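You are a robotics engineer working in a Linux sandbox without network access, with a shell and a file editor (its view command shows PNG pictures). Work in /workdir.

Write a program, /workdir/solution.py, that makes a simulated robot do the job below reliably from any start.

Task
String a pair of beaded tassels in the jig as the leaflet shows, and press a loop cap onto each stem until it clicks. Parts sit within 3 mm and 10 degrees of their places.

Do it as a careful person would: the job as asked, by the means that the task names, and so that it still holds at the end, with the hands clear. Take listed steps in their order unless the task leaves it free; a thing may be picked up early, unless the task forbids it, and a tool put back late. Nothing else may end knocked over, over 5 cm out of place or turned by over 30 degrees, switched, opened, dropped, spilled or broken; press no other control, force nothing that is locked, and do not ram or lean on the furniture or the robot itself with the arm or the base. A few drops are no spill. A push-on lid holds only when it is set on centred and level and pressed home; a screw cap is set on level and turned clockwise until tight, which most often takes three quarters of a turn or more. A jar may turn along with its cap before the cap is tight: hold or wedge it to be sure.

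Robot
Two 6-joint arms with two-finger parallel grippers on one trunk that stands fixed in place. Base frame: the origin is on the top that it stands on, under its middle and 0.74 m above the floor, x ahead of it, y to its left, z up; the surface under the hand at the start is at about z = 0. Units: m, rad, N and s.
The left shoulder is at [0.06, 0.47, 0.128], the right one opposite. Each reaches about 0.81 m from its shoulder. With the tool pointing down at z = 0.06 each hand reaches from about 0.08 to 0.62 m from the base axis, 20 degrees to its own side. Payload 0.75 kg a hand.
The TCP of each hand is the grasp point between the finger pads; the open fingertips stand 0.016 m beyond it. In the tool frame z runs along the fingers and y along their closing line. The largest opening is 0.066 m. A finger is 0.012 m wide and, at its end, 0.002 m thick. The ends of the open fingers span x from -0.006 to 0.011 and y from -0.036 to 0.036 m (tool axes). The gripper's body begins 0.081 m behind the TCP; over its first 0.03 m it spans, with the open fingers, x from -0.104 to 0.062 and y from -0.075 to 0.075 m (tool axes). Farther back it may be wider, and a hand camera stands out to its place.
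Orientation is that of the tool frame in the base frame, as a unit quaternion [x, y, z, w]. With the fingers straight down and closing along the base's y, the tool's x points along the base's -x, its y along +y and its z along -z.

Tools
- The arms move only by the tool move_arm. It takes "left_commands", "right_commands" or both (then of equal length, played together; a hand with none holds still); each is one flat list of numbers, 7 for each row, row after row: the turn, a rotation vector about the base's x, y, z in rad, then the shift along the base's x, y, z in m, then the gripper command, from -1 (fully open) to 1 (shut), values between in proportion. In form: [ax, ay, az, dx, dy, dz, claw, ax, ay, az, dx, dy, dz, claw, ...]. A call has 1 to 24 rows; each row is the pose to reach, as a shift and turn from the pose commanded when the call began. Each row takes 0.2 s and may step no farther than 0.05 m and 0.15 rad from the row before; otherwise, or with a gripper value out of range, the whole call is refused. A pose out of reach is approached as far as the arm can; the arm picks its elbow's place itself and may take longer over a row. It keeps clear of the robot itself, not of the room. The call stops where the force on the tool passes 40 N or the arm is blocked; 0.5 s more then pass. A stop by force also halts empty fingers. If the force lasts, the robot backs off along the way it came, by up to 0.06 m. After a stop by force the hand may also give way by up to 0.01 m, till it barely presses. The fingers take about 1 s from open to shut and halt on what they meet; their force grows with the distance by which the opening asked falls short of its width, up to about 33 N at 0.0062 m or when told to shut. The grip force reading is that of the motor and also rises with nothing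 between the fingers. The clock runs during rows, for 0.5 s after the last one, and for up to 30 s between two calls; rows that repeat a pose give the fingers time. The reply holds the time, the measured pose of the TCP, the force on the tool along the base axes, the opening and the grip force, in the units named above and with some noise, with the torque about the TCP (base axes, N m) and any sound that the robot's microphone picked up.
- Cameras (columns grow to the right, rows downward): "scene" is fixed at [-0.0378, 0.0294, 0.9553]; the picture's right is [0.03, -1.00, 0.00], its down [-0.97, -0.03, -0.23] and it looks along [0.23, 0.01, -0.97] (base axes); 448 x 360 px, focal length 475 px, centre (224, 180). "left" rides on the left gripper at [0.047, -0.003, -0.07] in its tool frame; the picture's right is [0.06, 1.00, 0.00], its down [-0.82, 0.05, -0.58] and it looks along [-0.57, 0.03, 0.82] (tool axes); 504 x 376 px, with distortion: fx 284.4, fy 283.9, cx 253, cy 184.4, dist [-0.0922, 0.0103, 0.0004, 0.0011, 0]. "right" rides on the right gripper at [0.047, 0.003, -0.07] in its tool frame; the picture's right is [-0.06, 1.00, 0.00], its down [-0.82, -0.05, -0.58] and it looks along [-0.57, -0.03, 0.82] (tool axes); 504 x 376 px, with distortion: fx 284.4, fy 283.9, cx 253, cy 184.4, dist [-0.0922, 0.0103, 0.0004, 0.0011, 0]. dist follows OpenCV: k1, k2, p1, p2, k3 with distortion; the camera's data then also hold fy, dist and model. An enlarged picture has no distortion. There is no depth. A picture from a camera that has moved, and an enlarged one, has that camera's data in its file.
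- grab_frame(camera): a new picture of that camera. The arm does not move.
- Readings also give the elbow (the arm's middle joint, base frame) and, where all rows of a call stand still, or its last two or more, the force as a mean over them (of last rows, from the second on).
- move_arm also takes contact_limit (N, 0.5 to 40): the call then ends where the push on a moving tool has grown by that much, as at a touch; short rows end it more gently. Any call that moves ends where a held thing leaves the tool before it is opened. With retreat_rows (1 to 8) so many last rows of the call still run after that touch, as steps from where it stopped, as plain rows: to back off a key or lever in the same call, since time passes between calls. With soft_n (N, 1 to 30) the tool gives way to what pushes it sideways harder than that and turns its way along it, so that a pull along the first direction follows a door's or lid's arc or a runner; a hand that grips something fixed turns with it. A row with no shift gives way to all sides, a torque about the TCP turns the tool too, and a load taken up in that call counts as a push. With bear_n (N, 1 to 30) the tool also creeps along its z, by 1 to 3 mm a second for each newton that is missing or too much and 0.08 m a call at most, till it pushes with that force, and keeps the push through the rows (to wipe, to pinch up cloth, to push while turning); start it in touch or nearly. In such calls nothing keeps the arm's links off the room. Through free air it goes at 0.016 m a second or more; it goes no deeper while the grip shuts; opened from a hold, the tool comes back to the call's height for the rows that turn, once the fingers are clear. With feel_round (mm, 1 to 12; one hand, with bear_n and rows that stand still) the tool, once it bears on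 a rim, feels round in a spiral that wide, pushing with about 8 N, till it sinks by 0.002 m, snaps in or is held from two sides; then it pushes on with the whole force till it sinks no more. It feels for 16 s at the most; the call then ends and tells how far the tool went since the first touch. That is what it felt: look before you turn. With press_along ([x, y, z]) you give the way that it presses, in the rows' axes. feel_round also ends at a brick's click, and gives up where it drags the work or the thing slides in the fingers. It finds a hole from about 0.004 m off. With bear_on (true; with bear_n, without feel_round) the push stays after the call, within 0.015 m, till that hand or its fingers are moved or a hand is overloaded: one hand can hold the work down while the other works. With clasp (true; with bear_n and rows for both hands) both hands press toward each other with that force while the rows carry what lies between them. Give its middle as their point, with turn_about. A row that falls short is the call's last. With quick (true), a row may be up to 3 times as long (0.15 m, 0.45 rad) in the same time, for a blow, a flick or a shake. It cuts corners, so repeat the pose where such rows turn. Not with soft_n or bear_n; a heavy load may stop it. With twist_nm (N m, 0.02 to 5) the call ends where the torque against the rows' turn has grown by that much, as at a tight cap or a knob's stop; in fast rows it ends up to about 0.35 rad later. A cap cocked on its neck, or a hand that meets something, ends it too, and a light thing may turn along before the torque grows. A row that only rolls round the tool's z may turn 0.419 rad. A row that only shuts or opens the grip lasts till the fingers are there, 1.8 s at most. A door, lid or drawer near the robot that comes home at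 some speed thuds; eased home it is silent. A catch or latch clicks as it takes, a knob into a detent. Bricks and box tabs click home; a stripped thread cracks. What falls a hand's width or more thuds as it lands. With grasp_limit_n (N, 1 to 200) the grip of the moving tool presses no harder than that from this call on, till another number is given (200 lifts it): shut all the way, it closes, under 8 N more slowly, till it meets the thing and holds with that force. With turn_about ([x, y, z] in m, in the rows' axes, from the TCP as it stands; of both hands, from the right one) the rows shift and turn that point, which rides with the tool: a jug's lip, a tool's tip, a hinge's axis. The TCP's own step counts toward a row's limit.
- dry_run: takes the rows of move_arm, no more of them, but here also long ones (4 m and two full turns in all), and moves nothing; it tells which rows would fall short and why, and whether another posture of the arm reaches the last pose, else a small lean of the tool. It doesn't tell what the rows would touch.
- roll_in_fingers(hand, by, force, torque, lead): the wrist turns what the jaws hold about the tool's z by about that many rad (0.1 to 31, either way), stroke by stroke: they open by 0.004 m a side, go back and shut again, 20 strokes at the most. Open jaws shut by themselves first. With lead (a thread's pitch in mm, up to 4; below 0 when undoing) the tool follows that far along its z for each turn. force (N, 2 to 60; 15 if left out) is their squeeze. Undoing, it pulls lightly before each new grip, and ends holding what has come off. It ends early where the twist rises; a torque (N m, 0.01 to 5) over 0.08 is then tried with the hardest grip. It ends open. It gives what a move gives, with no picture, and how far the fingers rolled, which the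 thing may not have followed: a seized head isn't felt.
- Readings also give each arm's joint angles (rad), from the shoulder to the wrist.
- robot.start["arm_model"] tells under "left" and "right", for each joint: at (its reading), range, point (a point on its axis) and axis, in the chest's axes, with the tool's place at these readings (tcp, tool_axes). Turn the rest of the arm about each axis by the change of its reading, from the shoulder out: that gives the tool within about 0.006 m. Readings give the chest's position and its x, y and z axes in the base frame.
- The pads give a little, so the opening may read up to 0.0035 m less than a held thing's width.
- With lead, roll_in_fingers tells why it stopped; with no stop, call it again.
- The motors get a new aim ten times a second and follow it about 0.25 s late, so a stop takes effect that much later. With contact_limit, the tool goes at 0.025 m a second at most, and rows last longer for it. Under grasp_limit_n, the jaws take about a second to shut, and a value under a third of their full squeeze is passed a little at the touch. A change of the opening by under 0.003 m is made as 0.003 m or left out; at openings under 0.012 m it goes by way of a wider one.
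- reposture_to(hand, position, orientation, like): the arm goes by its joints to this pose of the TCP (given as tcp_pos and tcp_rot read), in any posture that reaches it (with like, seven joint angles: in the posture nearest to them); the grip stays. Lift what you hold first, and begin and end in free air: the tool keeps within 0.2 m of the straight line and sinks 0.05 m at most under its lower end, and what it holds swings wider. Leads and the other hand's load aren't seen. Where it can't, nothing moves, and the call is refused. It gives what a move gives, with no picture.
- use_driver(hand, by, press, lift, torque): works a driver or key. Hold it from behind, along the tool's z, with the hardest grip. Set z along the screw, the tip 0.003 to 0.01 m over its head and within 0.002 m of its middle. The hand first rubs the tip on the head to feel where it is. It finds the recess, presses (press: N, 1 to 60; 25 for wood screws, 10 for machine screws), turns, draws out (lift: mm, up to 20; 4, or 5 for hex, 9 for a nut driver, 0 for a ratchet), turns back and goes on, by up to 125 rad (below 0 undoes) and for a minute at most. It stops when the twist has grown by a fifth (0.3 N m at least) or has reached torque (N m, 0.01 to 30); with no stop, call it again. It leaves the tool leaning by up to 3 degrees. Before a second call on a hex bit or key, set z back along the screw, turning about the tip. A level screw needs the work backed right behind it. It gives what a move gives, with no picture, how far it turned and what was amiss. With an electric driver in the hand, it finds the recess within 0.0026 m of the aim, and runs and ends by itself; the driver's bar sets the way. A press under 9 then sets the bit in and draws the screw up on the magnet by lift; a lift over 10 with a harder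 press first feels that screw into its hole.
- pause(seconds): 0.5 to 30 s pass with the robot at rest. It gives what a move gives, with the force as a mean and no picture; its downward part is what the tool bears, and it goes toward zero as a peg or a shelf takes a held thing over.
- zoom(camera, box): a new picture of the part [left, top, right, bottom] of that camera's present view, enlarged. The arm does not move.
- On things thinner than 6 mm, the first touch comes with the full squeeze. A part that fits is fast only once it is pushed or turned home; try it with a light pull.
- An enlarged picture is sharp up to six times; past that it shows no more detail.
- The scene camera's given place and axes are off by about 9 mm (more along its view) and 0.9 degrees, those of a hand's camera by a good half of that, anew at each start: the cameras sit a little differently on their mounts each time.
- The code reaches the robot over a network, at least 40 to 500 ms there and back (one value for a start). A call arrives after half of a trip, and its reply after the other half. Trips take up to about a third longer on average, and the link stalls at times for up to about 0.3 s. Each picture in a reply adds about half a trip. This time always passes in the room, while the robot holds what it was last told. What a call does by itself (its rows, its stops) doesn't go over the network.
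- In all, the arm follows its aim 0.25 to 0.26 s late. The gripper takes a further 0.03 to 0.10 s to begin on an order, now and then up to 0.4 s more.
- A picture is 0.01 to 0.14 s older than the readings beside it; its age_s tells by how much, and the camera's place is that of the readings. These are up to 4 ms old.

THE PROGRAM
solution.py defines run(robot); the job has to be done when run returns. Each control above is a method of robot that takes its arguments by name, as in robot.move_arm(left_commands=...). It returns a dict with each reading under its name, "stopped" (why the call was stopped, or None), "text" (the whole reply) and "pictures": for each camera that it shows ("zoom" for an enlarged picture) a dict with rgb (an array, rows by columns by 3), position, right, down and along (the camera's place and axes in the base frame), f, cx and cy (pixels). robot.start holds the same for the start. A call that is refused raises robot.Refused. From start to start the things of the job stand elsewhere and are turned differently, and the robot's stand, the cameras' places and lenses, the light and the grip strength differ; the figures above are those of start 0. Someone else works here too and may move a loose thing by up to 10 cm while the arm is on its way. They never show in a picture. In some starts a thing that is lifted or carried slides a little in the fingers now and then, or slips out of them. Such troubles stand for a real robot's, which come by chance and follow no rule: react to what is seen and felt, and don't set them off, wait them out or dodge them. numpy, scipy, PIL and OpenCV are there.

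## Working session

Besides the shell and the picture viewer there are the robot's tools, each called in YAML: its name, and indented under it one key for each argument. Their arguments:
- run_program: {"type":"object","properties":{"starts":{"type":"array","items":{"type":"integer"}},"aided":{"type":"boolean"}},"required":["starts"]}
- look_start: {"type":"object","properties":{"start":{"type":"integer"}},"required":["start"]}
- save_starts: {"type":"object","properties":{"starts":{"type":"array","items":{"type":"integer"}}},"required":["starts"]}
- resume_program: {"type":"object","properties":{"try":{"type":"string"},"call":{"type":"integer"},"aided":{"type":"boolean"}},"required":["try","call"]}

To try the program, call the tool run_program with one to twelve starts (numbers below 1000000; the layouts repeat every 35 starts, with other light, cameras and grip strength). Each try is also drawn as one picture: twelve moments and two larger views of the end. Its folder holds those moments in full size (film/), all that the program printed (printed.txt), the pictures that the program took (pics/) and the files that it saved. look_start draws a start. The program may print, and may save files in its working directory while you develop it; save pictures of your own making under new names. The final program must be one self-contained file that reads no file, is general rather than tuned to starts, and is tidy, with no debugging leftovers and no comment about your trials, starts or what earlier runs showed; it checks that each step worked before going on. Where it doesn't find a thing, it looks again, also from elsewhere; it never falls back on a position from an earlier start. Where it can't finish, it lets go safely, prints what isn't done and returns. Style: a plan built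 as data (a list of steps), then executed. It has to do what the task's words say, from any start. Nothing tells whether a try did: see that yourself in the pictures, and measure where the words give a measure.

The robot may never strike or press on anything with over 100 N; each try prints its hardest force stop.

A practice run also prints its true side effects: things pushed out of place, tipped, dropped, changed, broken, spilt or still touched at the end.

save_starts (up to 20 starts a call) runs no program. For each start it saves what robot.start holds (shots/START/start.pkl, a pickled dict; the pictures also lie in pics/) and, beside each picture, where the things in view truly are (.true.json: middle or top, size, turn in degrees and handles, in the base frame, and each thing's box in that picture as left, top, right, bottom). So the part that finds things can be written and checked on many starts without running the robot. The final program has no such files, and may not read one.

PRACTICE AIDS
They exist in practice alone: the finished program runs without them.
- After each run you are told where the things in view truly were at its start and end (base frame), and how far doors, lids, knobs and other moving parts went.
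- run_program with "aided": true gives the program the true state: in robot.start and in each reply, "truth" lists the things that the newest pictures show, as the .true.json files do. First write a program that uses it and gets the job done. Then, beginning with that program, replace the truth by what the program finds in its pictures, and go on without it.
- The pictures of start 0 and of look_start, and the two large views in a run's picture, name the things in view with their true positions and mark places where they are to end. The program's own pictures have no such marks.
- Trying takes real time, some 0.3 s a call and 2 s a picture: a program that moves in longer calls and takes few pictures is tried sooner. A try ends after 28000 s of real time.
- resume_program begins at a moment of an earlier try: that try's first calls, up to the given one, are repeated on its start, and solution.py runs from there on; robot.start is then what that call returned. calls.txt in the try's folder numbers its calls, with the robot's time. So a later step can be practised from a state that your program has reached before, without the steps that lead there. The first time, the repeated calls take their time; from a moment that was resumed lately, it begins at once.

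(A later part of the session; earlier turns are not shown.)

```bash
cd /workdir && cat src/a_base.py src/b_kin.py src/c_cal.py src/c_fit.py
```

```text
"""Strings a pair of beaded tassels in the jig and presses a loop cap onto each stem."""
import contextlib
import copy
import itertools
from collections import namedtuple

import cv2
import numpy as np
from scipy import ndimage
from scipy.sparse.csgraph import dijkstra
from scipy.spatial.transform import Rotation

MM = 0.001
DEG = np.pi / 180
X, Y, UP = np.eye(3)
HANDS = ("left", "right")


class Trouble(Exception):
    """A step did not go as it should."""


class Halt(Trouble):
    """A move through free air did not get to its end."""


# What may cut a step short: a mishap in the room, or pictures in which there is nothing to reckon with.
MISHAPS = (Trouble, ArithmeticError, LookupError, ValueError, cv2.error)


# ---------------------------------------------------------------- geometry

def norm(v):
    return np.sqrt(np.sum(np.square(v), axis=-1))


def unit(v):
    return np.asarray(v) / np.maximum(norm(v), 1e-12)[..., None]


def turn(vector):
    """Rotation matrix of a rotation vector, or a stack of them."""
    vector = np.asarray(vector, float)
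    return Rotation.from_rotvec(vector.reshape(-1, 3)).as_matrix().reshape(vector.shape + (3,))


def turn_of(matrix):
    """Rotation vector of a rotation matrix."""
    return Rotation.from_matrix(matrix).as_rotvec()


def about(axis, angle):
    """Rotation matrices about the base's x (0), y (1) or z (2)."""
    i, j = (axis + 1) % 3, (axis + 2) % 3
    matrix = np.zeros(np.shape(angle) + (3, 3))
    matrix[..., axis, axis] = 1
    matrix[..., i, i] = matrix[..., j, j] = np.cos(angle)
    matrix[..., j, i] = np.sin(angle)
    matrix[..., i, j] = -matrix[..., j, i]
    return matrix


def swing(start, end):
    """The least rotation that takes one direction to another."""
    return turn(unit(np.cross(start, end) + 1e-9 * X) * angle_between(start, end)[..., None])


def angle_between(a, b):
    return np.arccos(np.clip(np.sum(unit(a) * unit(b), axis=-1), -1, 1))


def heading(angle):
    return np.stack([np.cos(angle), np.sin(angle), np.zeros_like(angle)], -1)


def tool_axes(yaw, pitch=0.0, roll=0.0):
    """Fingers down, camera on the side away from yaw; a positive pitch lifts the camera's side."""
    return about(2, yaw) @ about(1, pitch) @ about(0, roll) @ np.diag([-1.0, 1, -1])


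def grid(*ranges):
    """Every combination of the values, one a row."""
    return np.stack(np.meshgrid(*ranges, indexing="ij"), -1).reshape(-1, len(ranges))


# ---------------------------------------------------------------- arm model

JOINTS = [0, 1, 3, 4, 5, 6]
# Errors of an arm's readings: joint zeros, base turn and shift, camera turn and shift.
ERROR_SPREAD = np.repeat([0.01, 0.04, 0.008, 0.005, 0.007, 0.004], 3)
Chain = namedtuple("Chain", "tcp tool elbow wrist axes")


class Kinematics:
    """One arm: where its motors say it is, and where that truly is."""

    def __init__(self, start, hand):
        model = start["arm_model"][hand]
        points = np.array(model["point"])[JOINTS] + start["chest position"]
        tcp = np.add(model["tcp"], start["chest position"])
        tool = Rotation.from_matrix(np.array(model["tool_axes"]).T).as_matrix()
        self.limits = np.array(model["range"])[JOINTS]
        self.shoulder = points[1]
        forward, bone = unit(np.cross(model["axis"][1], UP)), points[2] - points[1]
        self.upper_arm = np.array([bone @ forward, 0, bone[2]]) @ about(1, model["at"][1])
        self.forearm, self.hand = norm(points[4] - points[2]), norm(tcp - points[4])
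        position, axes = camera_pose(start["pictures"][hand])
        self.mount = (position - tcp) @ tool, tool.T @ axes
        self.errors = np.zeros(len(ERROR_SPREAD))

    def read_chain(self, q):
        """The arm as its motors tell it, for one posture or a stack of them."""
        links = [about(2, -q[..., 0])]
        for i, (axis, sense) in enumerate([(1, 1), (1, 1), (2, -1), (1, 1), (2, -1)], 1):
            links.append(links[-1] @ about(axis, sense * q[..., i]))
        elbow = self.shoulder + links[1] @ self.upper_arm
        wrist = elbow + links[2][..., 2] * self.forearm
        axes = [-links[0][..., 2], links[1][..., 1], links[2][..., 1],
                -links[3][..., 2], links[4][..., 1], -links[5][..., 2]]
        return Chain(wrist + links[5][..., 2] * self.hand, links[5], elbow, wrist, np.stack(axes, -2))

    def read_posture(self, tcp, tool):
        """Inverse of read_chain, with the elbow up; out of reach, the arm is stretched."""
        x, y, z = np.moveaxis(tcp - tool[..., 2] * self.hand - self.shoulder, -1, 0)
        out, upper = np.hypot(x, y), norm(self.upper_arm)
        crook = np.arctan2(self.upper_arm[0], self.upper_arm[2])
        cosine = (out ** 2 + z ** 2 - upper ** 2 - self.forearm ** 2) / (2 * upper * self.forearm)
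        bend = np.arccos(np.clip(cosine, -1, 1))
        rise = np.arctan2(out, z) - np.arctan2(self.forearm * np.sin(bend), upper + self.forearm * np.cos(bend))
        m = about(1, -rise - bend) @ about(2, -np.arctan2(y, x)) @ tool
        return np.stack([-np.arctan2(y, x), rise - crook, bend + crook,
                         -np.arctan2(m[..., 1, 2], m[..., 0, 2]), np.arccos(np.clip(m[..., 2, 2], -1, 1)),
                         -np.arctan2(m[..., 2, 1], -m[..., 2, 0])], -1)

    def base(self):
        lean = turn(self.errors[6:9])
        return lean, self.shoulder + self.errors[9:12] - lean @ self.shoulder

    def chain(self, q):
        """The arm as it truly is."""
        (lean, shift), read = self.base(), self.read_chain(q + self.errors[:6])
        tcp, elbow, wrist = (point @ lean.T + shift for point in (read.tcp, read.elbow, read.wrist))
        return Chain(tcp, lean @ read.tool, elbow, wrist, read.axes @ lean.T)

    def posture(self, tcp, tool):
        """Joint readings that truly put the tool at a pose."""
        lean, shift = self.base()
        return self.read_posture((tcp - shift) @ lean, lean.T @ tool) - self.errors[:6]

    def carry(self, rotation, shift):
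        """Expresses the arm in another frame."""
        lean = rotation @ self.base()[0]
        self.errors[9:12] = rotation @ (self.shoulder + self.errors[9:12]) + shift - self.shoulder
        self.errors[6:9] = turn_of(lean)

    def camera_in_tool(self):
        return self.mount[0] + self.errors[15:18], turn(self.errors[12:15]) @ self.mount[1]

    def camera_twists(self, q):
        """Turn and shift of the camera for a unit of each error."""
        chain, none, each = self.chain(q), np.zeros((3, 3)), np.eye(3)
        position = chain.tcp + chain.tool @ self.camera_in_tool()[0]
        pivots = np.array([self.shoulder] * 2 + [chain.elbow] + [chain.wrist] * 3)
        return np.vstack([np.c_[chain.axes, np.cross(chain.axes, position - pivots)],
                          np.c_[each, np.cross(each, position - self.shoulder)], np.c_[none, each],
                          np.c_[chain.tool.T, none], np.c_[none, chain.tool.T]])


# ---------------------------------------------------------------- pictures

# Corners of a finger in the tool's axes, y counted outward from half the opening; the tip first.
FINGER = np.array([(8.7, 0, 15.3), (-1, 0, 16), (8.7, 1.7, 15.3), (-1, 1.7, 16), (-29, 6, -50), (22, 5, -40),
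                   (-26, 26, -42), (19, 23, -32), (30, 6, -50), (30, 28, -50), (-29, 28, -55)]) * MM


def finger_points(corners, side, opening):
    return (corners + Y * opening / 2) * [1, side, 1]


def camera_pose(picture):
    axes = np.c_[picture["right"], picture["down"], picture["along"]]
    return np.array(picture["position"], float), Rotation.from_matrix(axes).as_matrix()


def sample(image, pixels):
    """Bilinear values at rows of pixels; zero outside."""
    return cv2.remap(image, pixels.astype(np.float32), None, cv2.INTER_LINEAR)


class View:
    """A picture of a hand's camera, free of distortion, with the camera's true pose."""

    def __init__(self, picture, kinematics, opening):
        self.kinematics, self.opening = kinematics, opening
        self.rgb, self.f = np.ascontiguousarray(picture["rgb"]), float(picture["f"])
        self.centre = np.array([picture["cx"], picture["cy"]]) - 0.5
        if picture.get("dist") is not None:
            lens = self.lens()
            lens[1, 1] = picture.get("fy", self.f)
            maps = cv2.initUndistortRectifyMap(lens, np.array(picture["dist"], float), None, self.lens(),
                                               self.rgb.shape[1::-1], cv2.CV_32FC1)
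            self.rgb = cv2.remap(self.rgb, *maps, cv2.INTER_CUBIC, borderMode=cv2.BORDER_REPLICATE)
        position, axes = camera_pose(picture)
        tool = axes @ kinematics.mount[1].T
        self.q = kinematics.read_posture(position - tool @ kinematics.mount[0], tool)
        self.place()

    def place(self):
        self.tcp, self.tool = self.kinematics.chain(self.q)[:2]
        position, axes = self.kinematics.camera_in_tool()
        self.position, self.axes = self.tcp + self.tool @ position, self.tool @ axes

    def in_tool(self):
        """The same view with the tool's axes as its frame."""
        view = copy.copy(self)
        view.tcp, view.tool = np.zeros(3), np.eye(3)
        view.position, view.axes = self.kinematics.camera_in_tool()
        return view

    def lens(self):
        return np.array([[self.f, 0, self.centre[0]], [0, self.f, self.centre[1]], [0, 0, 1]])

    def depth(self, points):
        return (points - self.position) @ self.axes[:, 2]

    def pixels(self, points):
        local = (points - self.position) @ self.axes
        return self.centre + self.f * local[..., :2] / np.maximum(local[..., 2:], MM)

    def rays(self, pixels):
        flat = (np.asarray(pixels, float) - self.centre) / self.f
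        return unit(np.concatenate([flat, np.ones_like(flat[..., :1])], -1) @ self.axes.T)

    def shift_rates(self, points):
        """Pixels that each point moves for a unit of shift along x, y and z."""
        local = (points - self.position) @ self.axes
        rates = self.axes.T[:2] - local[:, :2, None] / local[:, 2:, None] * self.axes[:, 2]
        return rates * self.f / local[:, 2:, None]

    def free(self, margin):
        """1 where no finger hides the picture."""
        mask = np.ones(self.rgb.shape[:2], np.uint8)
        for side in (-1, 1):
            corners = self.pixels(self.tcp + finger_points(FINGER, side, self.opening) @ self.tool.T)
            hull = cv2.convexHull(np.round(corners).astype(np.int32))
            cv2.fillConvexPoly(mask, hull, 0)
            cv2.polylines(mask, [hull], True, 0, 1 + int(2 * margin * self.f / 0.09))
        return mask

    def shows(self, points, margin=2 * MM):
        return sample(self.free(margin), self.pixels(np.reshape(points, (1, -1, 3))))[0] > 0


# ---------------------------------------------------------------- calibration

def picture_features(view):
    grey = cv2.cvtColor(view.rgb, cv2.COLOR_RGB2GRAY)
    sift = cv2.SIFT_create(700, contrastThreshold=0.015, enable_precise_upscale=True)
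    keys, codes = sift.detectAndCompute(grey, view.free(5 * MM))
    if len(keys) < 2:
        return np.zeros((0, 2)), np.zeros((0, 128), np.float32)
    return np.array([key.pt for key in keys]), np.sqrt(codes / codes.sum(1, keepdims=True))


def matched_features(views):
    """Rows of: first view, its feature, second view, its feature. Also each view's features."""
    features = [picture_features(view) for view in views]
    matches = []
    for i, j in itertools.combinations(range(len(views)), 2):
        likeness = features[i][1] @ features[j][1].T
        if min(likeness.shape) < 2:
            continue
        best, top = likeness.argmax(1), np.partition(likeness, -2, axis=1)
        mutual = likeness.argmax(0)[best] == np.arange(len(best))
        matches += [(i, k, j, best[k])
                    for k in np.flatnonzero(mutual & (1 - top[:, -1] < 0.6 * (1 - top[:, -2])))]
    return np.array(matches), [spots for spots, _ in features]


def feature_tracks(matches, spots):
    """Joins matches into tracks; gives the track, the view and the pixel of each sighting."""
    group = {}
    for i, a, j, b in matches:
        joined = group.get((i, a), {(i, a)}) | group.get((j, b), {(j, b)})
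        if len({view for view, _ in joined}) == len(joined):
            group.update(dict.fromkeys(joined, joined))
    tracks = {id(members): members for members in group.values()}.values()
    rows = np.array([(n, i, *spots[i][k]) for n, track in enumerate(tracks) for i, k in track])
    return rows[:, 0].astype(int), rows[:, 1].astype(int), rows[:, 2:]


def sum_by(index, values, count):
    total = np.zeros((count,) + values.shape[1:])
    np.add.at(total, index, values)
    return total


def find_fingertips(views):
    """Rows of a view, a fingertip in the tool's axes and its pixel, from views of one camera."""
    grey = np.percentile([view.rgb.mean(2) for view in views], 85, axis=0).astype(np.float32)
    view, found = views[0], []
    for side in (-1, 1):
        tip = finger_points(FINGER[0], side, view.opening)
        left, top = np.round(view.pixels(view.tcp + view.tool @ tip)).astype(int) - 45
        around = grey[top:top + 90, left:left + 90]
        rows, columns = np.nonzero(around < np.percentile(around, [2, 90]).mean())
        corner = np.argmin(rows + 0.6 * side * columns)
        guess = np.float32([[[left + columns[corner], top + rows[corner]]]])
        found.append((view, tip, cv2.cornerSubPix(grey, guess, (7, 7), (-1, -1), (3, 30, 0.01))[0, 0]))
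    return found


def adjust(arms, views, track, seen_in, pixel, tolerance, fingertips):
    """One step of bundle adjustment over the errors of both arms.

    Returns the points and the misfit of each sighting in pixels, both before the step."""
    count, size = track.max() + 1, len(ERROR_SPREAD)
    members = [np.flatnonzero(seen_in == i) for i in range(len(views))]
    rays, origins = np.zeros((len(track), 3)), np.zeros((len(track), 3))
    for view, rows in zip(views, members):
        rays[rows], origins[rows] = view.rays(pixel[rows]), view.position
    off = np.eye(3) - rays[:, :, None] * rays[:, None, :]
    points = np.linalg.solve(sum_by(track, off, count) + 1e-9 * np.eye(3),
                             sum_by(track, off @ origins[..., None], count))[..., 0]
    misfit, by_point = np.zeros((len(track), 2)), np.zeros((len(track), 2, 3))
    by_error = np.zeros((len(track), 2, 2 * size))
    for view, rows in zip(views, members):
        seen = points[track[rows]]
        ahead = (view.depth(seen) > 0.1) & (view.depth(seen) < 1.0)
        misfit[rows] = np.where(ahead[:, None], view.pixels(seen) - pixel[rows], 1e3)
        by_point[rows] = view.shift_rates(seen) * ahead[:, None, None]
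        twists = view.kinematics.camera_twists(view.q)
        motion = np.cross(twists[:, :3], (seen - view.position)[:, None]) + twists[:, 3:]
        first = arms.index(view.kinematics) * size
        by_error[rows, :, first:first + size] = -by_point[rows] @ motion.transpose(0, 2, 1)
    worst = np.zeros(count)
    np.maximum.at(worst, track, norm(misfit))
    weight = (1 / (1 + (worst[track] / tolerance) ** 2) / max(0.5, tolerance / 2))[:, None, None]
    by_point, by_error = by_point * weight, by_error * weight
    weighted, transposed = misfit[..., None] * weight, by_point.transpose(0, 2, 1)
    loose = np.linalg.inv(sum_by(track, transposed @ by_point, count) + np.eye(3))
    by_error -= by_point @ (loose @ sum_by(track, transposed @ by_error, count))[track]
    rows, values = [by_error.reshape(-1, 2 * size)], [weighted.ravel()]
    for n, arm in enumerate(arms):
        block = np.eye(2 * size)[n * size:(n + 1) * size]
        rows.append(block / ERROR_SPREAD[:, None])
        values.append(arm.errors / ERROR_SPREAD)
    for view, in_tool, found in fingertips:
        tip = (view.tcp + view.tool @ in_tool)[None]
        twists = view.kinematics.camera_twists(view.q)[12:18]
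        motion = np.cross(twists[:, :3], tip - view.position) + twists[:, 3:]
        first = arms.index(view.kinematics) * size + 12
        rows.append(np.zeros((2, 2 * size)))
        rows[-1][:, first:first + 6] = -3 * view.shift_rates(tip)[0] @ motion.T
        values.append(3 * (view.pixels(tip)[0] - found))
    rows, values = np.vstack(rows), np.concatenate(values)
    step = np.linalg.solve(rows.T @ rows, -rows.T @ values)
    for n, arm in enumerate(arms):
        arm.errors += step[n * size:(n + 1) * size]
    for view in views:
        view.place()
    return points, norm(misfit)


def calibrate(arms, views):
    """Finds the errors of the arms' readings from features that several views share.

    Returns the features' places and how many sightings of each arm agree with the result."""
    fingertips = [tip for arm in arms for tip in find_fingertips([v for v in views if v.kinematics is arm])]
    matches, spots = matched_features(views)
    track, seen_in = np.repeat(np.arange(len(matches)), 2), matches[:, [0, 2]].ravel()
    pixel = np.array([spots[i][k] for i, k in matches.reshape(-1, 2)])
    for tolerance in (20, 12, 8, 5, 3, 2, 1.5, 1):
        _, misfit = adjust(arms, views, track, seen_in, pixel, tolerance, fingertips)
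    track, seen_in, pixel = feature_tracks(matches[misfit.reshape(-1, 2).max(1) < 1.5], spots)
    for tolerance in (2, 1, 0.8, 0.8, 0.8):
        points, misfit = adjust(arms, views, track, seen_in, pixel, tolerance, fingertips)
    good = misfit < 1
    agreeing = [sum(good[seen_in == i].sum() for i, view in enumerate(views) if view.kinematics is arm)
                for arm in arms]
    return points[np.bincount(track, good) >= 3], agreeing


# ---------------------------------------------------------------- fitting shapes to pictures

Pose = namedtuple("Pose", "position axes")
# score: the share of a shape's edges that were found; evidence: how many more than chance would give.
Fit = namedtuple("Fit", "position axes score evidence doubt")
CHANCE = 0.25


def circle(radius, z=0.0, lean=0.0, least=-2.0, count=16, x=0.0):
    """A rim, in mm, that shows where the camera's direction meets its leaning normal by least."""
    out = heading(np.arange(count) * 2 * np.pi / count)
    return np.c_[(out * radius + [x, 0, z]) * MM, np.cross(UP, out),
                 UP * np.cos(lean * DEG) + out * np.sin(lean * DEG), np.full(count, least), np.zeros(count)]


def upturned(edges):
    return edges * ([1, -1, -1] * 3 + [1, 1])


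def revolved(profile):
    """Points of a convex body turned from a profile of radii and heights in mm."""
    return np.vstack([circle(radius, z, count=36)[:, :3] for radius, z in profile])


def arc(radius, height, first, last, middle=0.0):
    angles = np.linspace(first, last, 2 + int((last - first) / 11)) * DEG
    return list(zip(radius * np.cos(angles), middle + height * np.sin(angles)))


class Shape:
    """Convex bodies, which show by their outlines, and edges.

    An edge's row holds a point, the tangent, a normal, how much that must face the camera,
    and the radius of the wire whose side it is."""

    def __init__(self, bodies, edges=(), spacing=1.2 * MM):
        self.bodies, self.edges, self.spacing = bodies, np.vstack([np.zeros((0, 11)), *edges]), spacing
        self.points = np.vstack([*bodies, self.edges[:, :3]])
        self.extent, self.radius = norm(self.points).max(), norm(self.points[:, :2]).max()

    def outline(self, pose, view):
        """Points on the edges that a view shows, and their normals in its picture."""
        edges = self.edges
        points = pose.position + edges[:, :3] @ pose.axes.T
        rays, tangents = unit(view.position - points), edges[:, 3:6] @ pose.axes.T
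        points = points + unit(np.cross(tangents, rays)) * edges[:, 10:]
        shown = np.sum(rays * (edges[:, 6:9] @ pose.axes.T), 1) > edges[:, 9]
        points, tangents = [points[shown]], [tangents[shown]]
        for body in self.bodies:
            body = pose.position + body @ pose.axes.T
            hull = cv2.convexHull(view.pixels(body).astype(np.float32), returnPoints=False)[:, 0]
            loop = body[np.r_[hull, hull[0]]]
            steps = np.diff(loop, axis=0)
            way = np.r_[0, np.cumsum(norm(np.cross(steps, unit(loop[1:] - view.position))))]
            marks = np.arange(self.spacing / 2, way[-1], self.spacing)
            points.append(np.stack([np.interp(marks, way, column) for column in loop.T], 1))
            tangents.append(steps[np.searchsorted(way, marks) - 1])
        points, tangents = np.vstack(points), np.vstack(tangents)
        flat = np.einsum("nij,nj->ni", view.shift_rates(points), tangents)
        return points, unit(flat[:, ::-1] * [1, -1])


def patch(view, point, radius, held=False):
    """The surroundings of a point as a view of their own, with a field of their edges.

    The field holds the cosine and sine of twice each edge's direction, times its strength."""
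    own, along = copy.copy(view), unit(point - view.position)
    distance, right = norm(point - view.position), unit(np.cross(view.axes[:, 1], along))
    sharpness = view.f / view.depth(point)
    own.scale = min(1.6 * sharpness, 6 / MM, 200 / radius)
    size = 2 * int(radius * own.scale) + 1
    own.axes, own.f = np.c_[right, np.cross(along, right), along], own.scale * distance
    own.centre, own.point, own.held = np.full(2, size // 2, float), point, held
    warp = view.lens() @ view.axes.T @ own.axes @ np.linalg.inv(own.lens())
    flags = cv2.INTER_CUBIC | cv2.WARP_INVERSE_MAP
    smooth = cv2.GaussianBlur(view.rgb, (0, 0), max(0.3, 0.4 * sharpness / own.scale))
    own.rgb = cv2.warpPerspective(smooth, warp, (size, size), flags=flags, borderMode=cv2.BORDER_REPLICATE)
    free = np.ones(view.rgb.shape[:2], np.uint8) if held else view.free(0.7 * MM)
    own.open = cv2.warpPerspective(free, warp, (size, size), flags=cv2.WARP_INVERSE_MAP)
    channels = np.float32([[0.33, 0.34, 0.33], [1, -1, 0], [0.5, 0.5, -1]])
    tones = cv2.GaussianBlur(cv2.transform(np.log(own.rgb + np.float32(25)), channels), (0, 0), 1.0)
    dx, dy = (cv2.Sobel(tones, cv2.CV_32F, *order, scale=1 / 8) for order in ((1, 0), (0, 1)))
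    twice = np.dstack([(dx * dx - dy * dy).sum(2), 2 * (dx * dy).sum(2)])
    strength, angle = np.sqrt(norm(twice)), np.arctan2(twice[..., 1], twice[..., 0]) / 2
    here = np.indices((size, size))[::-1].transpose(1, 2, 0)
    step = np.dstack([np.cos(angle), np.sin(angle)])
    crest = (strength >= sample(strength, here + step)) & (strength >= sample(strength, here - step))
    weight = crest * own.open * strength ** 2 / (strength ** 2 + 0.014 ** 2) * np.abs(step).max(2)
    own.field = (unit(twice) * weight[..., None]).astype(np.float32)
    return own


def nearest_edges(view, pixels, normals, width):
    """For each pixel: how far along its normal a like edge lies, and how surely there is one."""
    offsets = np.linspace(-2.5, 2.5, 2 * int(2.5 * width + 2) + 1) * width
    found = sample(view.field, pixels[:, None] + offsets[:, None] * normals[:, None])
    twice = np.c_[normals[:, 0] ** 2 - normals[:, 1] ** 2, 2 * normals[:, 0] * normals[:, 1]]
    likeness = np.maximum(np.einsum("nki,ni->nk", found, twice), 0) ** 3 / (np.sum(found ** 2, -1) + 1e-6)
    likeness *= np.exp(-0.5 * (offsets / width) ** 2) * (offsets[1] - offsets[0])
    total = likeness.sum(1)
    return likeness @ offsets / (total + 1e-6), np.minimum(total, 1)


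def fit(shape, guess, patches, widths=(1.2, 0.8, 0.6, 0.4, 0.3, 0.25, 0.25), leeway=(4 * MM, 20 * DEG), pivot=0.0):
    """Draws a shape onto the edges in the patches, looking for them within each width (mm) in turn.

    leeway tells how far the guess may be off, in shift at the height of the pivot and in turn."""
    position, axes = guess[:2]
    spread = np.r_[np.broadcast_to(leeway[0], 3), np.broadcast_to(leeway[1], 3), [0.3 * MM] * 2 * len(patches)]
    slips = np.zeros((len(patches), 2))
    for width in widths:
        strayed = np.r_[position - guess.position, turn_of(axes @ guess.axes.T), slips.ravel()]
        strayed[:3] += (axes[:, 2] - guess.axes[:, 2]) * pivot
        prior = np.eye(len(spread))
        prior[:3, 3:6] = np.cross(np.eye(3), axes[:, 2] * pivot).T
        rows, values, found, sought = [prior / spread[:, None]], [-strayed / spread], 0, 1e-6
        for n, view in enumerate(patches):
            points, normals = shape.outline(Pose(position, axes), view)
            pixels = view.pixels(points) + slips[n] * view.scale
            reach = max(width * MM * view.scale, 1.0)
            offsets, surety = nearest_edges(view, pixels, normals, reach)
            rates = np.einsum("ni,nij->nj", normals, view.shift_rates(points))
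            row = np.zeros((len(points), len(spread)))
            row[:, :6] = np.c_[rates, np.cross(points - position, rates)]
            row[:, 6 + 2 * n:8 + 2 * n] = normals * view.scale
            weight = np.sqrt(surety) / reach
            rows.append(row * weight[:, None])
            values.append(1.2 * offsets * weight)
            found += surety.sum()
            sought += np.maximum(sample(view.open, pixels[None]), 0.3).sum()
        rows = np.vstack(rows)
        doubt = np.linalg.inv(rows.T @ rows)
        step = doubt @ (rows.T @ np.concatenate(values))
        position, axes, slips = position + step[:3], turn(step[3:6]) @ axes, slips + step[6:].reshape(-1, 2)
    return Fit(position, axes, found / sought, found - CHANCE * sought, np.sqrt(np.diag(doubt)[:6]))


def search(shape, patches, orientations, leeway, keep=5, offsets=0.0):
    """The likeliest poses near the point that the patches surround, each orientation with its offset from it."""
    centres = patches[0].point + np.broadcast_to(offsets, (len(orientations), 3))
    shifts = grid(*[np.linspace(-reach, reach, 1 + 2 * min(10, int(reach / (0.6 * MM)))) for reach in leeway])
    scores = np.zeros((len(orientations), len(shifts)))
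    for view in patches:
        shrink = min(1.0, 2.5 / MM / view.scale, 50 / (shape.extent * view.scale))
        field = cv2.resize(cv2.GaussianBlur(view.field, (0, 0), 1.2 / shrink), None, fx=shrink, fy=shrink)
        half = int(1.3 * shape.extent * view.scale * shrink) + 2
        field = cv2.copyMakeBorder(field, half, half, half, half, cv2.BORDER_CONSTANT)
        for row, centre, axes in zip(scores, centres, orientations):
            points, normals = shape.outline(Pose(centre, axes), view)
            spots = np.clip(np.round((view.pixels(points) - view.pixels(centre)) * shrink), -half, half)
            template = np.zeros((2 * half + 1, 2 * half + 1, 2), np.float32)
            np.add.at(template, tuple((half + spots.astype(int)).T[::-1]),
                      np.c_[normals[:, 0] ** 2 - normals[:, 1] ** 2, 2 * normals[:, 0] * normals[:, 1]])
            places = ((view.pixels(centre + shifts) + 0.5) * shrink - 0.5)[None]
            matches = sample(cv2.matchTemplate(field, template, cv2.TM_CCORR), places)[0]
            row += matches / shrink / np.sqrt(len(points))
    poses = []
    for i in np.argsort(-scores.max(1)):
        if len(poses) < keep and all(orientations[i][:, 2] @ pose.axes[:, 2] < 0.95 for pose in poses):
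            poses.append(Pose(centres[i] + shifts[scores[i].argmax()], orientations[i]))
    return poses


def best_fit(shape, guesses, patches, **options):
    return max((fit(shape, guess, patches, **options) for guess in guesses), key=lambda found: found.evidence)


def directions(count, lowest=-1.0):
    """Orientations whose z axes spread evenly from straight up down to a height of lowest."""
    z = np.linspace(1, lowest, count)
    return swing(UP, heading(np.arange(count) * 2.39996) * np.sqrt(1 - z ** 2)[:, None] + UP * z[:, None])
```

```bash
cd /workdir && cat src/c_things.py src/c_u_scene.py src/d_arm.py
```

```text
# ---------------------------------------------------------------- the things

def bore(z, depth=1.2):
    """The rims of the countersunk hole in a top face."""
    return [circle(3.1, z, 0, 0.15), circle(1.9, z - depth, -15, 0.6)]


def bead(profile, edges):
    """A shape with two like ends, from its upper half."""
    return Shape([revolved(profile + [(r, -z) for r, z in profile])], edges + [upturned(e) for e in edges])


def wire(edges, thickness):
    """Both sides of a wire that runs along some edges."""
    return [edges + np.eye(11)[10] * side * thickness / 2 * MM for side in (-1, 1)]


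def standing(ring, z):
    """A flat ring set up in the plane of x and z, without the part that is sunk in its holder."""
    ring = ring[:, [0, 2, 1, 3, 5, 4, 6, 8, 7, 9, 10]]
    return ring[ring[:, 2] > 0.8 * ring[:, 2].min()] + np.eye(11)[2] * z


def rod(length):
    """The end of a stem, with its origin at the tip, which counts more than its sides."""
    end = revolved(arc(1.2, 1.2, -90, 90, -1.2))
    return Shape([np.vstack([end, end - UP * length]), end, end], spacing=0.4 * MM)


def block(size, edges=()):
    """A box with its origin in the middle of its top."""
    corners = np.array([(1, 1, 0), (-1, 1, 0), (-1, -1, 0), (1, -1, 0)]) * size / 2
    rim = [[*(a + (b - a) * share), *unit(b - a), *UP, 0, 0]
           for a, b in zip(corners, np.roll(corners, 1, 0)) for share in np.linspace(0.05, 0.95, 25)]
    return Shape([np.vstack([corners, corners - UP * size[2]])], [np.array(rim), *edges], 8 * MM)


BOARD_SIZE, PIN_PITCH, PIN_TOP = np.array([164, 164, 8]) * MM, 56 * MM, 15 * MM
JIG_SIZE, SOCKET_OFFSET = np.array([170, 70, 40]) * MM, 50 * MM
LEAFLET_SIZE = np.array([0.3, 0.42, 0.31])
TASSEL_LENGTH, SOCKET_DEPTH, CAP_DEPTH, LOOP_HEIGHT = 164 * MM, 26 * MM, 7.4 * MM, 11.4 * MM

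BOARD = block(BOARD_SIZE)
JIG = block(JIG_SIZE, [circle(radius, 1.5, 0, 0, 24, x) for radius in (14.4, 17.2) for x in (-50, 50)])
SOCKET = Shape([], [circle(radius, 1.5, 0, 0, 48) for radius in (14.4, 17.2)])
TASSEL = Shape([revolved([(13, -31), (11.5, 10)]), revolved([(8.8, 17), (11.3, 24.4), (10, 31.2)]),
                revolved([(1.2, 43), (1.2, 132.2), (0.6, 133)])], [circle(10, 31.2, 20, 0)], 2 * MM)
BELL = Shape([revolved([(12.8, -7.3), (12.6, -3.8), (12.1, -0.9), (11.3, 1.6), (10.1, 3.8), (8.6, 5.7), (6, 7.8)])],
             [*bore(7.8, 1.5), upturned(circle(12.8, 5.7, 45, 0.72, 32)), upturned(circle(1.9, -6, 0, 0.7))])
BALL = bead(arc(13, 12.2, 0, 70), bore(11.3))
SPACER = bead([(9.6, 0), (8.9, 3.9), (3.1, 4.6)], bore(4.6) + [circle(8.9, 3.9, 50, -0.3, 32)])
DRUM = bead([(10.2, 6), (7, 11)], bore(11) + [circle(7, 11, 25, -0.1, 24), *wire(circle(10, 6, 80, 0.1, 24), 1)])
PEARL = bead(arc(8.5, 8.5, 0, 55.5), bore(7) + [circle(4.8, 7, 15, 0.1)])
CAP = Shape([revolved([(6.1, -7), (6.4, -6.5), (6.4, 3.8), (4, 7)])],
            [circle(4, 7, 20, 0.1), upturned(circle(6.2, 7, 45, 0.72, 24)), upturned(circle(2.5, 7, 0, 0.2))])
LOOPED_CAP = Shape(CAP.bodies, [CAP.edges, *wire(standing(circle(4.1, count=24), LOOP_HEIGHT), 1.8)])

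# width: across the jaws; hold: how far up its axis it is gripped; foot: how far its lower face lies under
# its origin; rise: how much it adds to the string; span: how far it reaches from its origin.
Kind = namedtuple("Kind", "name colour shape width hold foot rise span two_ended")
KINDS = {name: Kind(name, colour, shape, *np.multiply(sizes, MM), two_ended)
         for name, colour, shape, sizes, two_ended in [
             ("tassel", "pink", TASSEL, (2.4, 87, 31, 62.2, 133), False),
             ("bell cap", "brass", BELL, (25, -3, 8, 15.8, 15), False),
             ("silk ball", "pink", BALL, (26, 0, 11.3, 22.6, 13), True),
             ("stone spacer", "plain", SPACER, (18.5, 0, 4.5, 9, 10), True),
             ("drum bead", "green", DRUM, (20.5, 0, 11, 22, 13), True),
             ("pearl", "plain", PEARL, (17, 0, 7, 14, 9), True),
             ("loop cap", "brass", CAP, (12.8, 0, 7, 0, 17), False),
             ("spare bead", "other", BALL, (26, 0, 11.5, 23, 13), True)]}


def tints(rgb):
    """Lightness, red over green and green over blue, as logarithms."""
    r, g, b = np.moveaxis(np.log(rgb + np.float32(4)), -1, 0)
    return np.stack([(r + g + b) / 3 - np.log(124), r - g, g - b], -1)


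def colour_masks(tint):
    red, yellow = tint[..., 1], tint[..., 2]
    masks = {"pink": (red > 0.5) & (yellow < -0.1), "green": (red < -0.25) & (yellow > 0),
             "brass": (np.abs(red - 0.2) < 0.25) & (yellow > 0.5)}
    masks["other"] = (np.hypot(red, yellow) > 0.55) & ~np.any(list(masks.values()), 0)
    return masks


def table_colour(colours):
    tint = norm(tints(colours)[:, 1:])
    return np.median(colours[tint <= np.percentile(tint, 40)], axis=0) + 1


def colour_at(view, grey, centre, radius):
    """The name of the colour that prevails round a point, given how the camera sees grey."""
    spots = centre + radius * grid(*[np.linspace(-0.5, 0.5, 12)] * 2) @ view.axes.T[:2]
    masks = colour_masks(tints(sample(view.rgb, view.pixels(spots[None]))[0] * (120 / grey)))
    shares = {"plain": 0.3, **{colour: mask.mean() for colour, mask in masks.items()}}
    return max(shares, key=shares.get)


# ---------------------------------------------------------------- the table from above

class Overview:
    """What several views agree on at one height, as a picture from above with the table made grey."""

    def __init__(self, views, z, pitch):
        self.z, self.pitch, self.corner = z, pitch, np.array([-0.08, -0.56])
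        self.size = int(0.66 / pitch), int(1.12 / pitch)
        self.ground = self.points(np.indices(self.size).transpose(1, 2, 0))
        self.layers = np.full((len(views), *self.size, 3), 255, np.uint8)
        for layer, view in zip(self.layers, views):
            pixels = view.pixels(self.ground)
            shown = (sample(view.free(3 * MM), pixels) > 0) & (norm(self.ground - view.position) < 0.48)
            colours = sample(view.rgb, pixels)[shown].astype(np.float32)
            if len(colours) > 100:
                layer[shown] = np.minimum(colours * 120 / table_colour(colours[::7]), 254)
        self.tint = tints(median_shown(self.layers, 120))

    def points(self, cells):
        flat = self.corner + np.asarray(cells) * self.pitch
        return np.concatenate([flat, np.full_like(flat[..., :1], self.z)], -1)

    def at(self, image, points):
        cells = np.round((points[..., :2] - self.corner) / self.pitch).astype(int)
        return image[tuple(np.moveaxis(np.clip(cells, 0, np.subtract(self.size, 1)), -1, 0))]

    def disc(self, radius):
        return cv2.getStructuringElement(cv2.MORPH_ELLIPSE, (2 * round(radius / self.pitch) + 1,) * 2)

    def peaks(self, image, least, apart):
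        """Cells of the highest points, best first."""
        top, cells = (image >= cv2.dilate(image, self.disc(apart))) & (image > least), []
        for cell in np.argwhere(top)[np.argsort(-image[top])]:
            if all(norm(cell - other) * self.pitch > apart for other in cells):
                cells.append(cell)
        return cells

    def wooden_blocks(self, size, dark):
        """Rough poses of light or dark wooden rectangles, best first."""
        red, yellow = self.tint[..., 1], self.tint[..., 2]
        wood = ((red > 0.1) & (red < 0.5) & (yellow > 0.05) & (yellow < 0.5)).astype(np.float32)
        wood *= np.where((red > yellow) == dark, 1, 0.4).astype(np.float32)
        half = int(0.75 * size[0] / self.pitch)
        around = np.pad(np.indices((2 * half + 1,) * 2).transpose(1, 2, 0) - half, [(0, 0), (0, 0), (0, 1)])
        angles, scores = np.arange(0, 180, 4) * DEG, []
        for angle in angles:
            beyond = (np.abs(around @ about(2, angle) * self.pitch) - size / 2)[..., :2].max(2)
            inside, border = beyond < 0, (beyond >= 0) & (beyond < 12 * MM)
            scores.append(cv2.filter2D(wood, -1, np.float32(inside / inside.sum() - 0.7 * border / border.sum())))
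        best, poses = np.argmax(scores, 0), []
        for cell in self.peaks(np.max(scores, 0), 0.2, 0.05):
            axes = about(2, angles[best[tuple(cell)]])
            near = box_distance(Box(self.points(cell), axes, size / 2), self.ground) < 30 * MM
            middle = np.average(self.ground[near], axis=0, weights=wood[near] ** 3)
            poses.append(Pose(np.r_[middle[:2], size[2]], axes))
        return poses

    def glints(self):
        """How much, in most views, the grey round a cell changes in every direction, as on a small plain thing."""
        layers = []
        for rgb in self.layers:
            tint = cv2.GaussianBlur(tints(rgb), (0, 0), 0.8 * MM / self.pitch)
            shown = cv2.erode(np.float32(rgb[..., 0] < 255), self.disc(4 * MM))
            grey = cv2.erode(np.float32(norm(tint[..., 1:]) < 0.2), self.disc(1.5 * MM)) * shown
            dx, dy = (np.tanh(8 * slope * MM / self.pitch) * grey for slope in np.gradient(tint[..., 0]))
            xx, yy, xy = (cv2.GaussianBlur(a * b, (0, 0), 5 * MM / self.pitch) for a, b in ((dx, dx), (dy, dy), (dx, dy)))
            least = np.sqrt(np.maximum((xx + yy) / 2 - np.hypot((xx - yy) / 2, xy), 0))
            layers.append(np.where(cv2.erode(shown, self.disc(4 * MM)) > 0, np.minimum(least * 500, 254), 255))
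        return cv2.GaussianBlur(median_shown(np.uint8(layers)[..., None], 0)[..., 0] / np.float32(100), (0, 0), 1)


def median_shown(layers, otherwise):
    """The median of some pictures, in which 255 stands for not shown."""
    count = (layers[..., :1] < 255).sum(0)
    middle = np.take_along_axis(np.sort(layers, axis=0), count[None] // 2 % len(layers), 0)[0]
    return np.where(count > 0, middle, otherwise).astype(np.uint8)


def best_views(views, points, count):
    """The views that show the most of some points, the nearest first."""
    shares = [view.shows(points).mean() for view in views]
    ranked = sorted(zip(shares, views), key=lambda pair: norm(points.mean(0) - pair[1].position) - pair[0])
    return [view for share, view in ranked[:count] if share > 0.4]


def fit_block(shape, rough, views):
    near = best_views(views, rough.position + shape.edges[::5, :3] @ rough.axes.T, 6)
    if not near:
        return Fit(*rough, 0, 0, np.ones(6))
    patches = [patch(view, rough.position, 1.3 * shape.extent) for view in near]
    guesses = search(shape, patches, about(2, np.arange(-6, 7, 2) * DEG) @ rough.axes, [0.027, 0.027, 0.012], 2)
    return best_fit(shape, guesses, patches, widths=(3, 2, 2, 1.5, 1, 1, 0.7, 0.5), leeway=(5 * MM, 3 * DEG))


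def find_jig(views):
    fits = [fit_block(JIG, rough, views) for rough in Overview(views, JIG_SIZE[2], 3 * MM).wooden_blocks(JIG_SIZE, True)[:4]]
    fits = [found for found in fits if found.score > 0.3]
    if not fits:
        raise Trouble("the jig is not to be seen")
    return max(fits, key=lambda found: found.score)


def level(arms, views):
    """Turns and shifts each arm's frame till the table is at z = 0 and both agree on the jig."""
    boards = Overview(views, BOARD_SIZE[2], 3 * MM).wooden_blocks(BOARD_SIZE, False)[:2]
    jig, motions = find_jig(views), []
    for arm in arms:
        own = [view for view in views if view.kinematics is arm]
        board = min(boards, key=lambda pose: norm(pose.position - arm.shoulder), default=None)
        rows, values = [np.diag(np.repeat([1 / 0.02, 1 / 0.01], 3))], [np.zeros(6)]
        for shape, rough, top, weights in ((BOARD, board, BOARD_SIZE[2], UP), (JIG, jig, JIG_SIZE[2], np.ones(3))):
            found = rough and fit_block(shape, Pose(*rough[:2]), own)
            for corner in shape.bodies[0][:4] if found and found.score > 0.3 else ():
                seen, wanted = found.position + found.axes @ corner, rough.position + rough.axes @ corner
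                rows.append(np.c_[np.cross(np.eye(3), seen).T, np.eye(3)] * weights[:, None] / MM)
                values.append((np.r_[wanted[:2], top] - seen) * weights / MM)
        motion = np.linalg.lstsq(np.vstack(rows), np.concatenate(values), rcond=None)[0]
        arm.carry(turn(motion[:3]), motion[3:])
        motions.append(motion)
    for view in views:
        view.place()
    return np.mean(motions, 0)


Box = namedtuple("Box", "position axes half")


def box_distance(box, points):
    beyond = np.abs((points - box.position) @ box.axes) - box.half
    return norm(np.maximum(beyond, 0)) + np.minimum(beyond.max(-1), 0)


def solid(pose, size):
    return Box(pose.position - UP * size[2], pose.axes, size * [0.5, 0.5, 1])


def find_leaflet(features, overview):
    """The space of the leaflet and its stand: its plane from its features, its ends from its white foot."""
    points = features[features[:, 2] > 0.035]
    if len(points) < 12:
        raise Trouble("the leaflet is not to be seen")
    trios = points[np.random.default_rng(0).integers(len(points), size=(3000, 3))]
    normals = unit(np.cross(trios[:, 1] - trios[:, 0], trios[:, 2] - trios[:, 0]))
    on = np.abs(np.einsum("nki,ni->nk", points - trios[:, :1], normals)) < 4 * MM
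    points = points[on[np.argmax(on.sum(1) * (np.abs(np.abs(normals[:, 2]) - 0.5) < 0.2))]]
    normal = np.linalg.svd(points - points.mean(0))[2][2]
    normal *= np.sign(normal[2])
    along = unit(np.cross(UP, normal))
    axes = np.c_[normal, along, np.cross(normal, along)]
    foot = points.mean(0) - axes[:, 2] * points[:, 2].mean() / axes[2, 2]
    foot = foot + np.arange(-0.5, 0.5, 2 * MM)[:, None] * along
    light = overview.at(overview.tint[..., 0], foot[:, None] + np.arange(-16, 22, 2)[:, None] * MM * normal)
    white = np.clip(light[:, :10].max(1) - np.median(light[:, 12:], 1), 0, 0.3)
    middle = foot[ndimage.uniform_filter1d(white, round(LEAFLET_SIZE[1] / (2 * MM))).argmax()]
    return Box(middle + axes @ (LEAFLET_SIZE * [-0.5, 0, 0.5]), axes, LEAFLET_SIZE / 2 + [10 * MM, 8 * MM, 0])


def find_clutter(overview, blocks):
    """Distance from each cell to large things that are neither table nor one of the blocks."""
    odd = (norm(overview.tint[..., 1:]) > 0.3) | (overview.tint[..., 0] < -0.6)
    for box in blocks:
        odd &= box_distance(box, overview.ground * [1, 1, 0]) > 12 * MM
    odd = cv2.morphologyEx(odd.astype(np.uint8), cv2.MORPH_CLOSE, overview.disc(3 * MM))
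    odd = cv2.morphologyEx(odd, cv2.MORPH_OPEN, overview.disc(19 * MM))
    return cv2.distanceTransform(1 - odd, cv2.DIST_L2, 5) * overview.pitch


# ---------------------------------------------------------------- arm control

WIDEST = 66 * MM
# How far each joint's aim has to lead before friction lets it follow.
FRICTION = np.array([2.5, 12, 6.5, 1.5, 3, 3]) / 1000
STIFFNESS = np.array([43, 265, 227, 10.4, 37, 10.4])
# An upward force on the hand, in N, that friction alone does not explain.
TOUCH = 8


class Arm:
    """Moves one arm by its joints and takes its camera's pictures."""

    def __init__(self, robot, hand):
        self.robot, self.hand = robot, hand
        self.side = 1 if hand == "left" else -1
        self.kinematics, self.clicks, self.snags = Kinematics(robot.start, hand), [], []
        self.read(robot.start)
        self.camera = View(robot.start["pictures"][hand], self.kinematics, self.opening)
        self.grey = table_colour(self.camera.rgb[self.camera.free(3 * MM) > 0][::37].astype(float))
        self.distortion = robot.start["pictures"][hand]["dist"][0]
        self.aim, self.sag, self.slack = self.q.copy(), np.zeros(6), np.zeros(6)
        self.jaws, self.load = WIDEST, None

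    def read(self, reply):
        """Takes in the readings, and notes where the hand is if a click was heard."""
        tool = Rotation.from_quat(reply[f"{self.hand}_tcp_rot"]).as_matrix()
        self.q = self.kinematics.read_posture(np.array(reply[f"{self.hand}_tcp_pos"]), tool)
        self.opening, self.support = reply[f"{self.hand}_opening"], reply[f"{self.hand}_contact_force"][2]
        if any(sound in str(reply.get("heard")) for sound in ("snap", "click")):
            self.clicks.append(self.pose().position)

    def pose(self):
        return Pose(*self.kinematics.chain(self.q)[:2])

    def is_holding(self):
        return self.load is not None and self.opening > max(self.load[0].width / 3, 0.6 * MM)

    def check_load(self):
        if self.load and not self.is_holding():
            raise Trouble(f"the {self.load[0].name} has left the fingers")

    def spheres(self):
        """Spheres, in the tool's axes, that cover the hand and what it holds."""
        if self.load:
            return np.vstack([hand_spheres(self.opening), load_spheres(*self.load)])
        return hand_spheres(max(self.jaws, self.opening))

    def lead(self):
        return self.sag + FRICTION * self.slack

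    def rows(self, route, pace=1.0):
        """Aims, row by row, that take the arm through the route's postures despite sag and friction."""
        posts, paces = [self.aim], []
        for here, goal in zip([self.q, *route], route):
            self.slack += (np.sign(goal - here) - self.slack) * np.minimum(np.abs(goal - here) / 0.002, 1)
            posts += [here + self.lead(), goal + self.lead()]
            paces += [1.0, pace]
        posts = np.array(posts)
        tcp, tool = self.kinematics.read_chain(np.linspace(posts[:-1], posts[1:], 7))[:2]
        shift, twist = norm(np.diff(tcp, axis=0)), norm(np.diff(tool, axis=0).reshape(6, -1, 9)) / np.sqrt(2)
        cost = np.max([shift.max(0) / 0.0078, twist.max(0) / 0.0235, np.abs(np.diff(posts, axis=0)).max(1) / 0.22], 0)
        cost = np.r_[0, np.cumsum(cost / paces + 1e-6)]
        count = int(np.ceil(cost[-1] + 0.5))
        marks = cost[-1] * np.minimum(np.arange(1, count + 2) / (count - 0.5), 1)
        return list(np.array([np.interp(marks, cost, joint) for joint in posts.T]).T)

    def commands(self, rows):
        start, chain = self.kinematics.read_chain(self.aim), self.kinematics.read_chain(np.array(rows))
        claw = np.full(len(rows), np.clip(1 - 2 * self.jaws / WIDEST, -1, 1))
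        return np.c_[turn_of(chain.tool @ start.tool.T), chain.tcp - start.tcp, claw].ravel().tolist()

    def line(self, goal):
        """Postures along the straight way from the present pose to another."""
        here = self.pose()
        shift, twist = goal.position - here.position, turn_of(goal.axes @ here.axes.T)
        count = 1 + int(max(norm(shift) / 0.012, norm(twist) / 0.1))
        shares = np.arange(1, count + 1)[:, None] / count
        return list(self.kinematics.posture(here.position + shares * shift, turn(shares * twist) @ here.axes))

    def follow(self, route, pace=1.0):
        """Goes through free air."""
        follow_together({self: route}, pace)

    def lift(self, height, pace=0.5):
        """Goes straight up, as far as the arm can."""
        with contextlib.suppress(Halt):
            self.follow(self.line(shifted(self.pose(), UP * height)), pace)

    def glide(self, goal, pace):
        """Goes straight to a pose, perhaps in touch with something; returns why it was halted, or None."""
        return play({self: self.rows(self.line(goal), pace)})

    def settle(self, goal, point, tolerance, pace=0.25, tries=5):
        """Goes straight to a pose and mends it till a point of the tool is near enough to its place."""
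        for _ in range(tries):
            self.follow(self.line(goal), pace)
            if norm(self.miss(goal, point) / tolerance) < 1 or self.support > 1.5 * TOUCH:
                break

    def miss(self, goal, point):
        here = self.pose()
        return here.position - goal.position + (here.axes - goal.axes) @ point

    def push(self, goal, point, force):
        """Bears with a force on something that holds a point of the tool at its place in a pose."""
        q = self.kinematics.posture(*goal)
        chain = self.kinematics.chain(q)
        pivots = np.array([self.kinematics.shoulder] * 2 + [chain.elbow] + [chain.wrist] * 3)
        give = np.cross(chain.axes, goal.position + goal.axes @ point - pivots) @ force / STIFFNESS
        aim = q + self.sag + give + FRICTION * np.tanh(give / 0.004)
        return play({self: list(np.linspace(self.aim, aim, 3)[1:])})

    def set_jaws(self, width, **options):
        self.jaws = width
        play({self: [self.aim]}, **options)

    def sight(self, q):
        """The view that the camera would have in a posture."""
        view = copy.copy(self.camera)
        view.q, view.opening = q, self.opening
        view.place()
        return view

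    def look(self):
        return View(self.robot.grab_frame(camera=self.hand)["pictures"][self.hand], self.kinematics, self.opening)

    def zoom(self, point, radius):
        """An enlarged view of a point's surroundings."""
        view, size = self.sight(self.q), np.array(self.camera.rgb.shape[1::-1])
        off = np.clip(view.pixels(point), 0, size) - view.centre
        middle = view.centre + off * (1 + self.distortion * np.sum(np.square(off / view.f)))
        span = size * np.clip(2 * radius * view.f / max(view.depth(point), MM) / size[1], 1 / 6, 0.9)
        corner = np.clip(middle - span / 2, 0, size - span)
        reply = self.robot.zoom(camera=self.hand, box=[int(v) for v in (*corner, *(corner + span))])
        return View(reply["pictures"]["zoom"], self.kinematics, self.opening)


def play(rows, **options):
    """Plays rows of aims on one arm or both; returns why they were halted, or None."""
    count = max(map(len, rows.values()))
    rows = {arm: own + [own[-1]] * (count - len(own)) for arm, own in rows.items()}
    for first in range(0, count, 24):
        batch = {arm: own[first:first + 24] for arm, own in rows.items()}
        lists = {f"{arm.hand}_commands": arm.commands(own) for arm, own in batch.items()}
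        robot = next(iter(rows)).robot
        try:
            reply = robot.move_arm(**lists, **options)
        except robot.Refused as refusal:
            raise Trouble(f"a move was refused: {refusal}") from refusal
        halt = reply["stopped"] or next((line for line in reply["text"].splitlines() if "out of reach" in line), None)
        for arm, own in batch.items():
            arm.read(reply)
            arm.aim = arm.q if halt else own[-1]
        if halt:
            return halt
    return None


def follow_together(routes, pace=1.0):
    """Takes one arm or both through free air, and learns their sag from where they come to rest."""
    halt = play({arm: arm.rows(route, pace) for arm, route in routes.items()})
    for arm, route in routes.items():
        arm.check_load()
        if halt:
            arm.snags.append(arm.q)
        else:
            arm.sag = arm.sag + (0.6 if len(route) == 1 and pace < 0.5 else 1) * (arm.aim - arm.q - arm.lead())
    if halt:
        raise Halt(f"a move was halted ({halt})")
```

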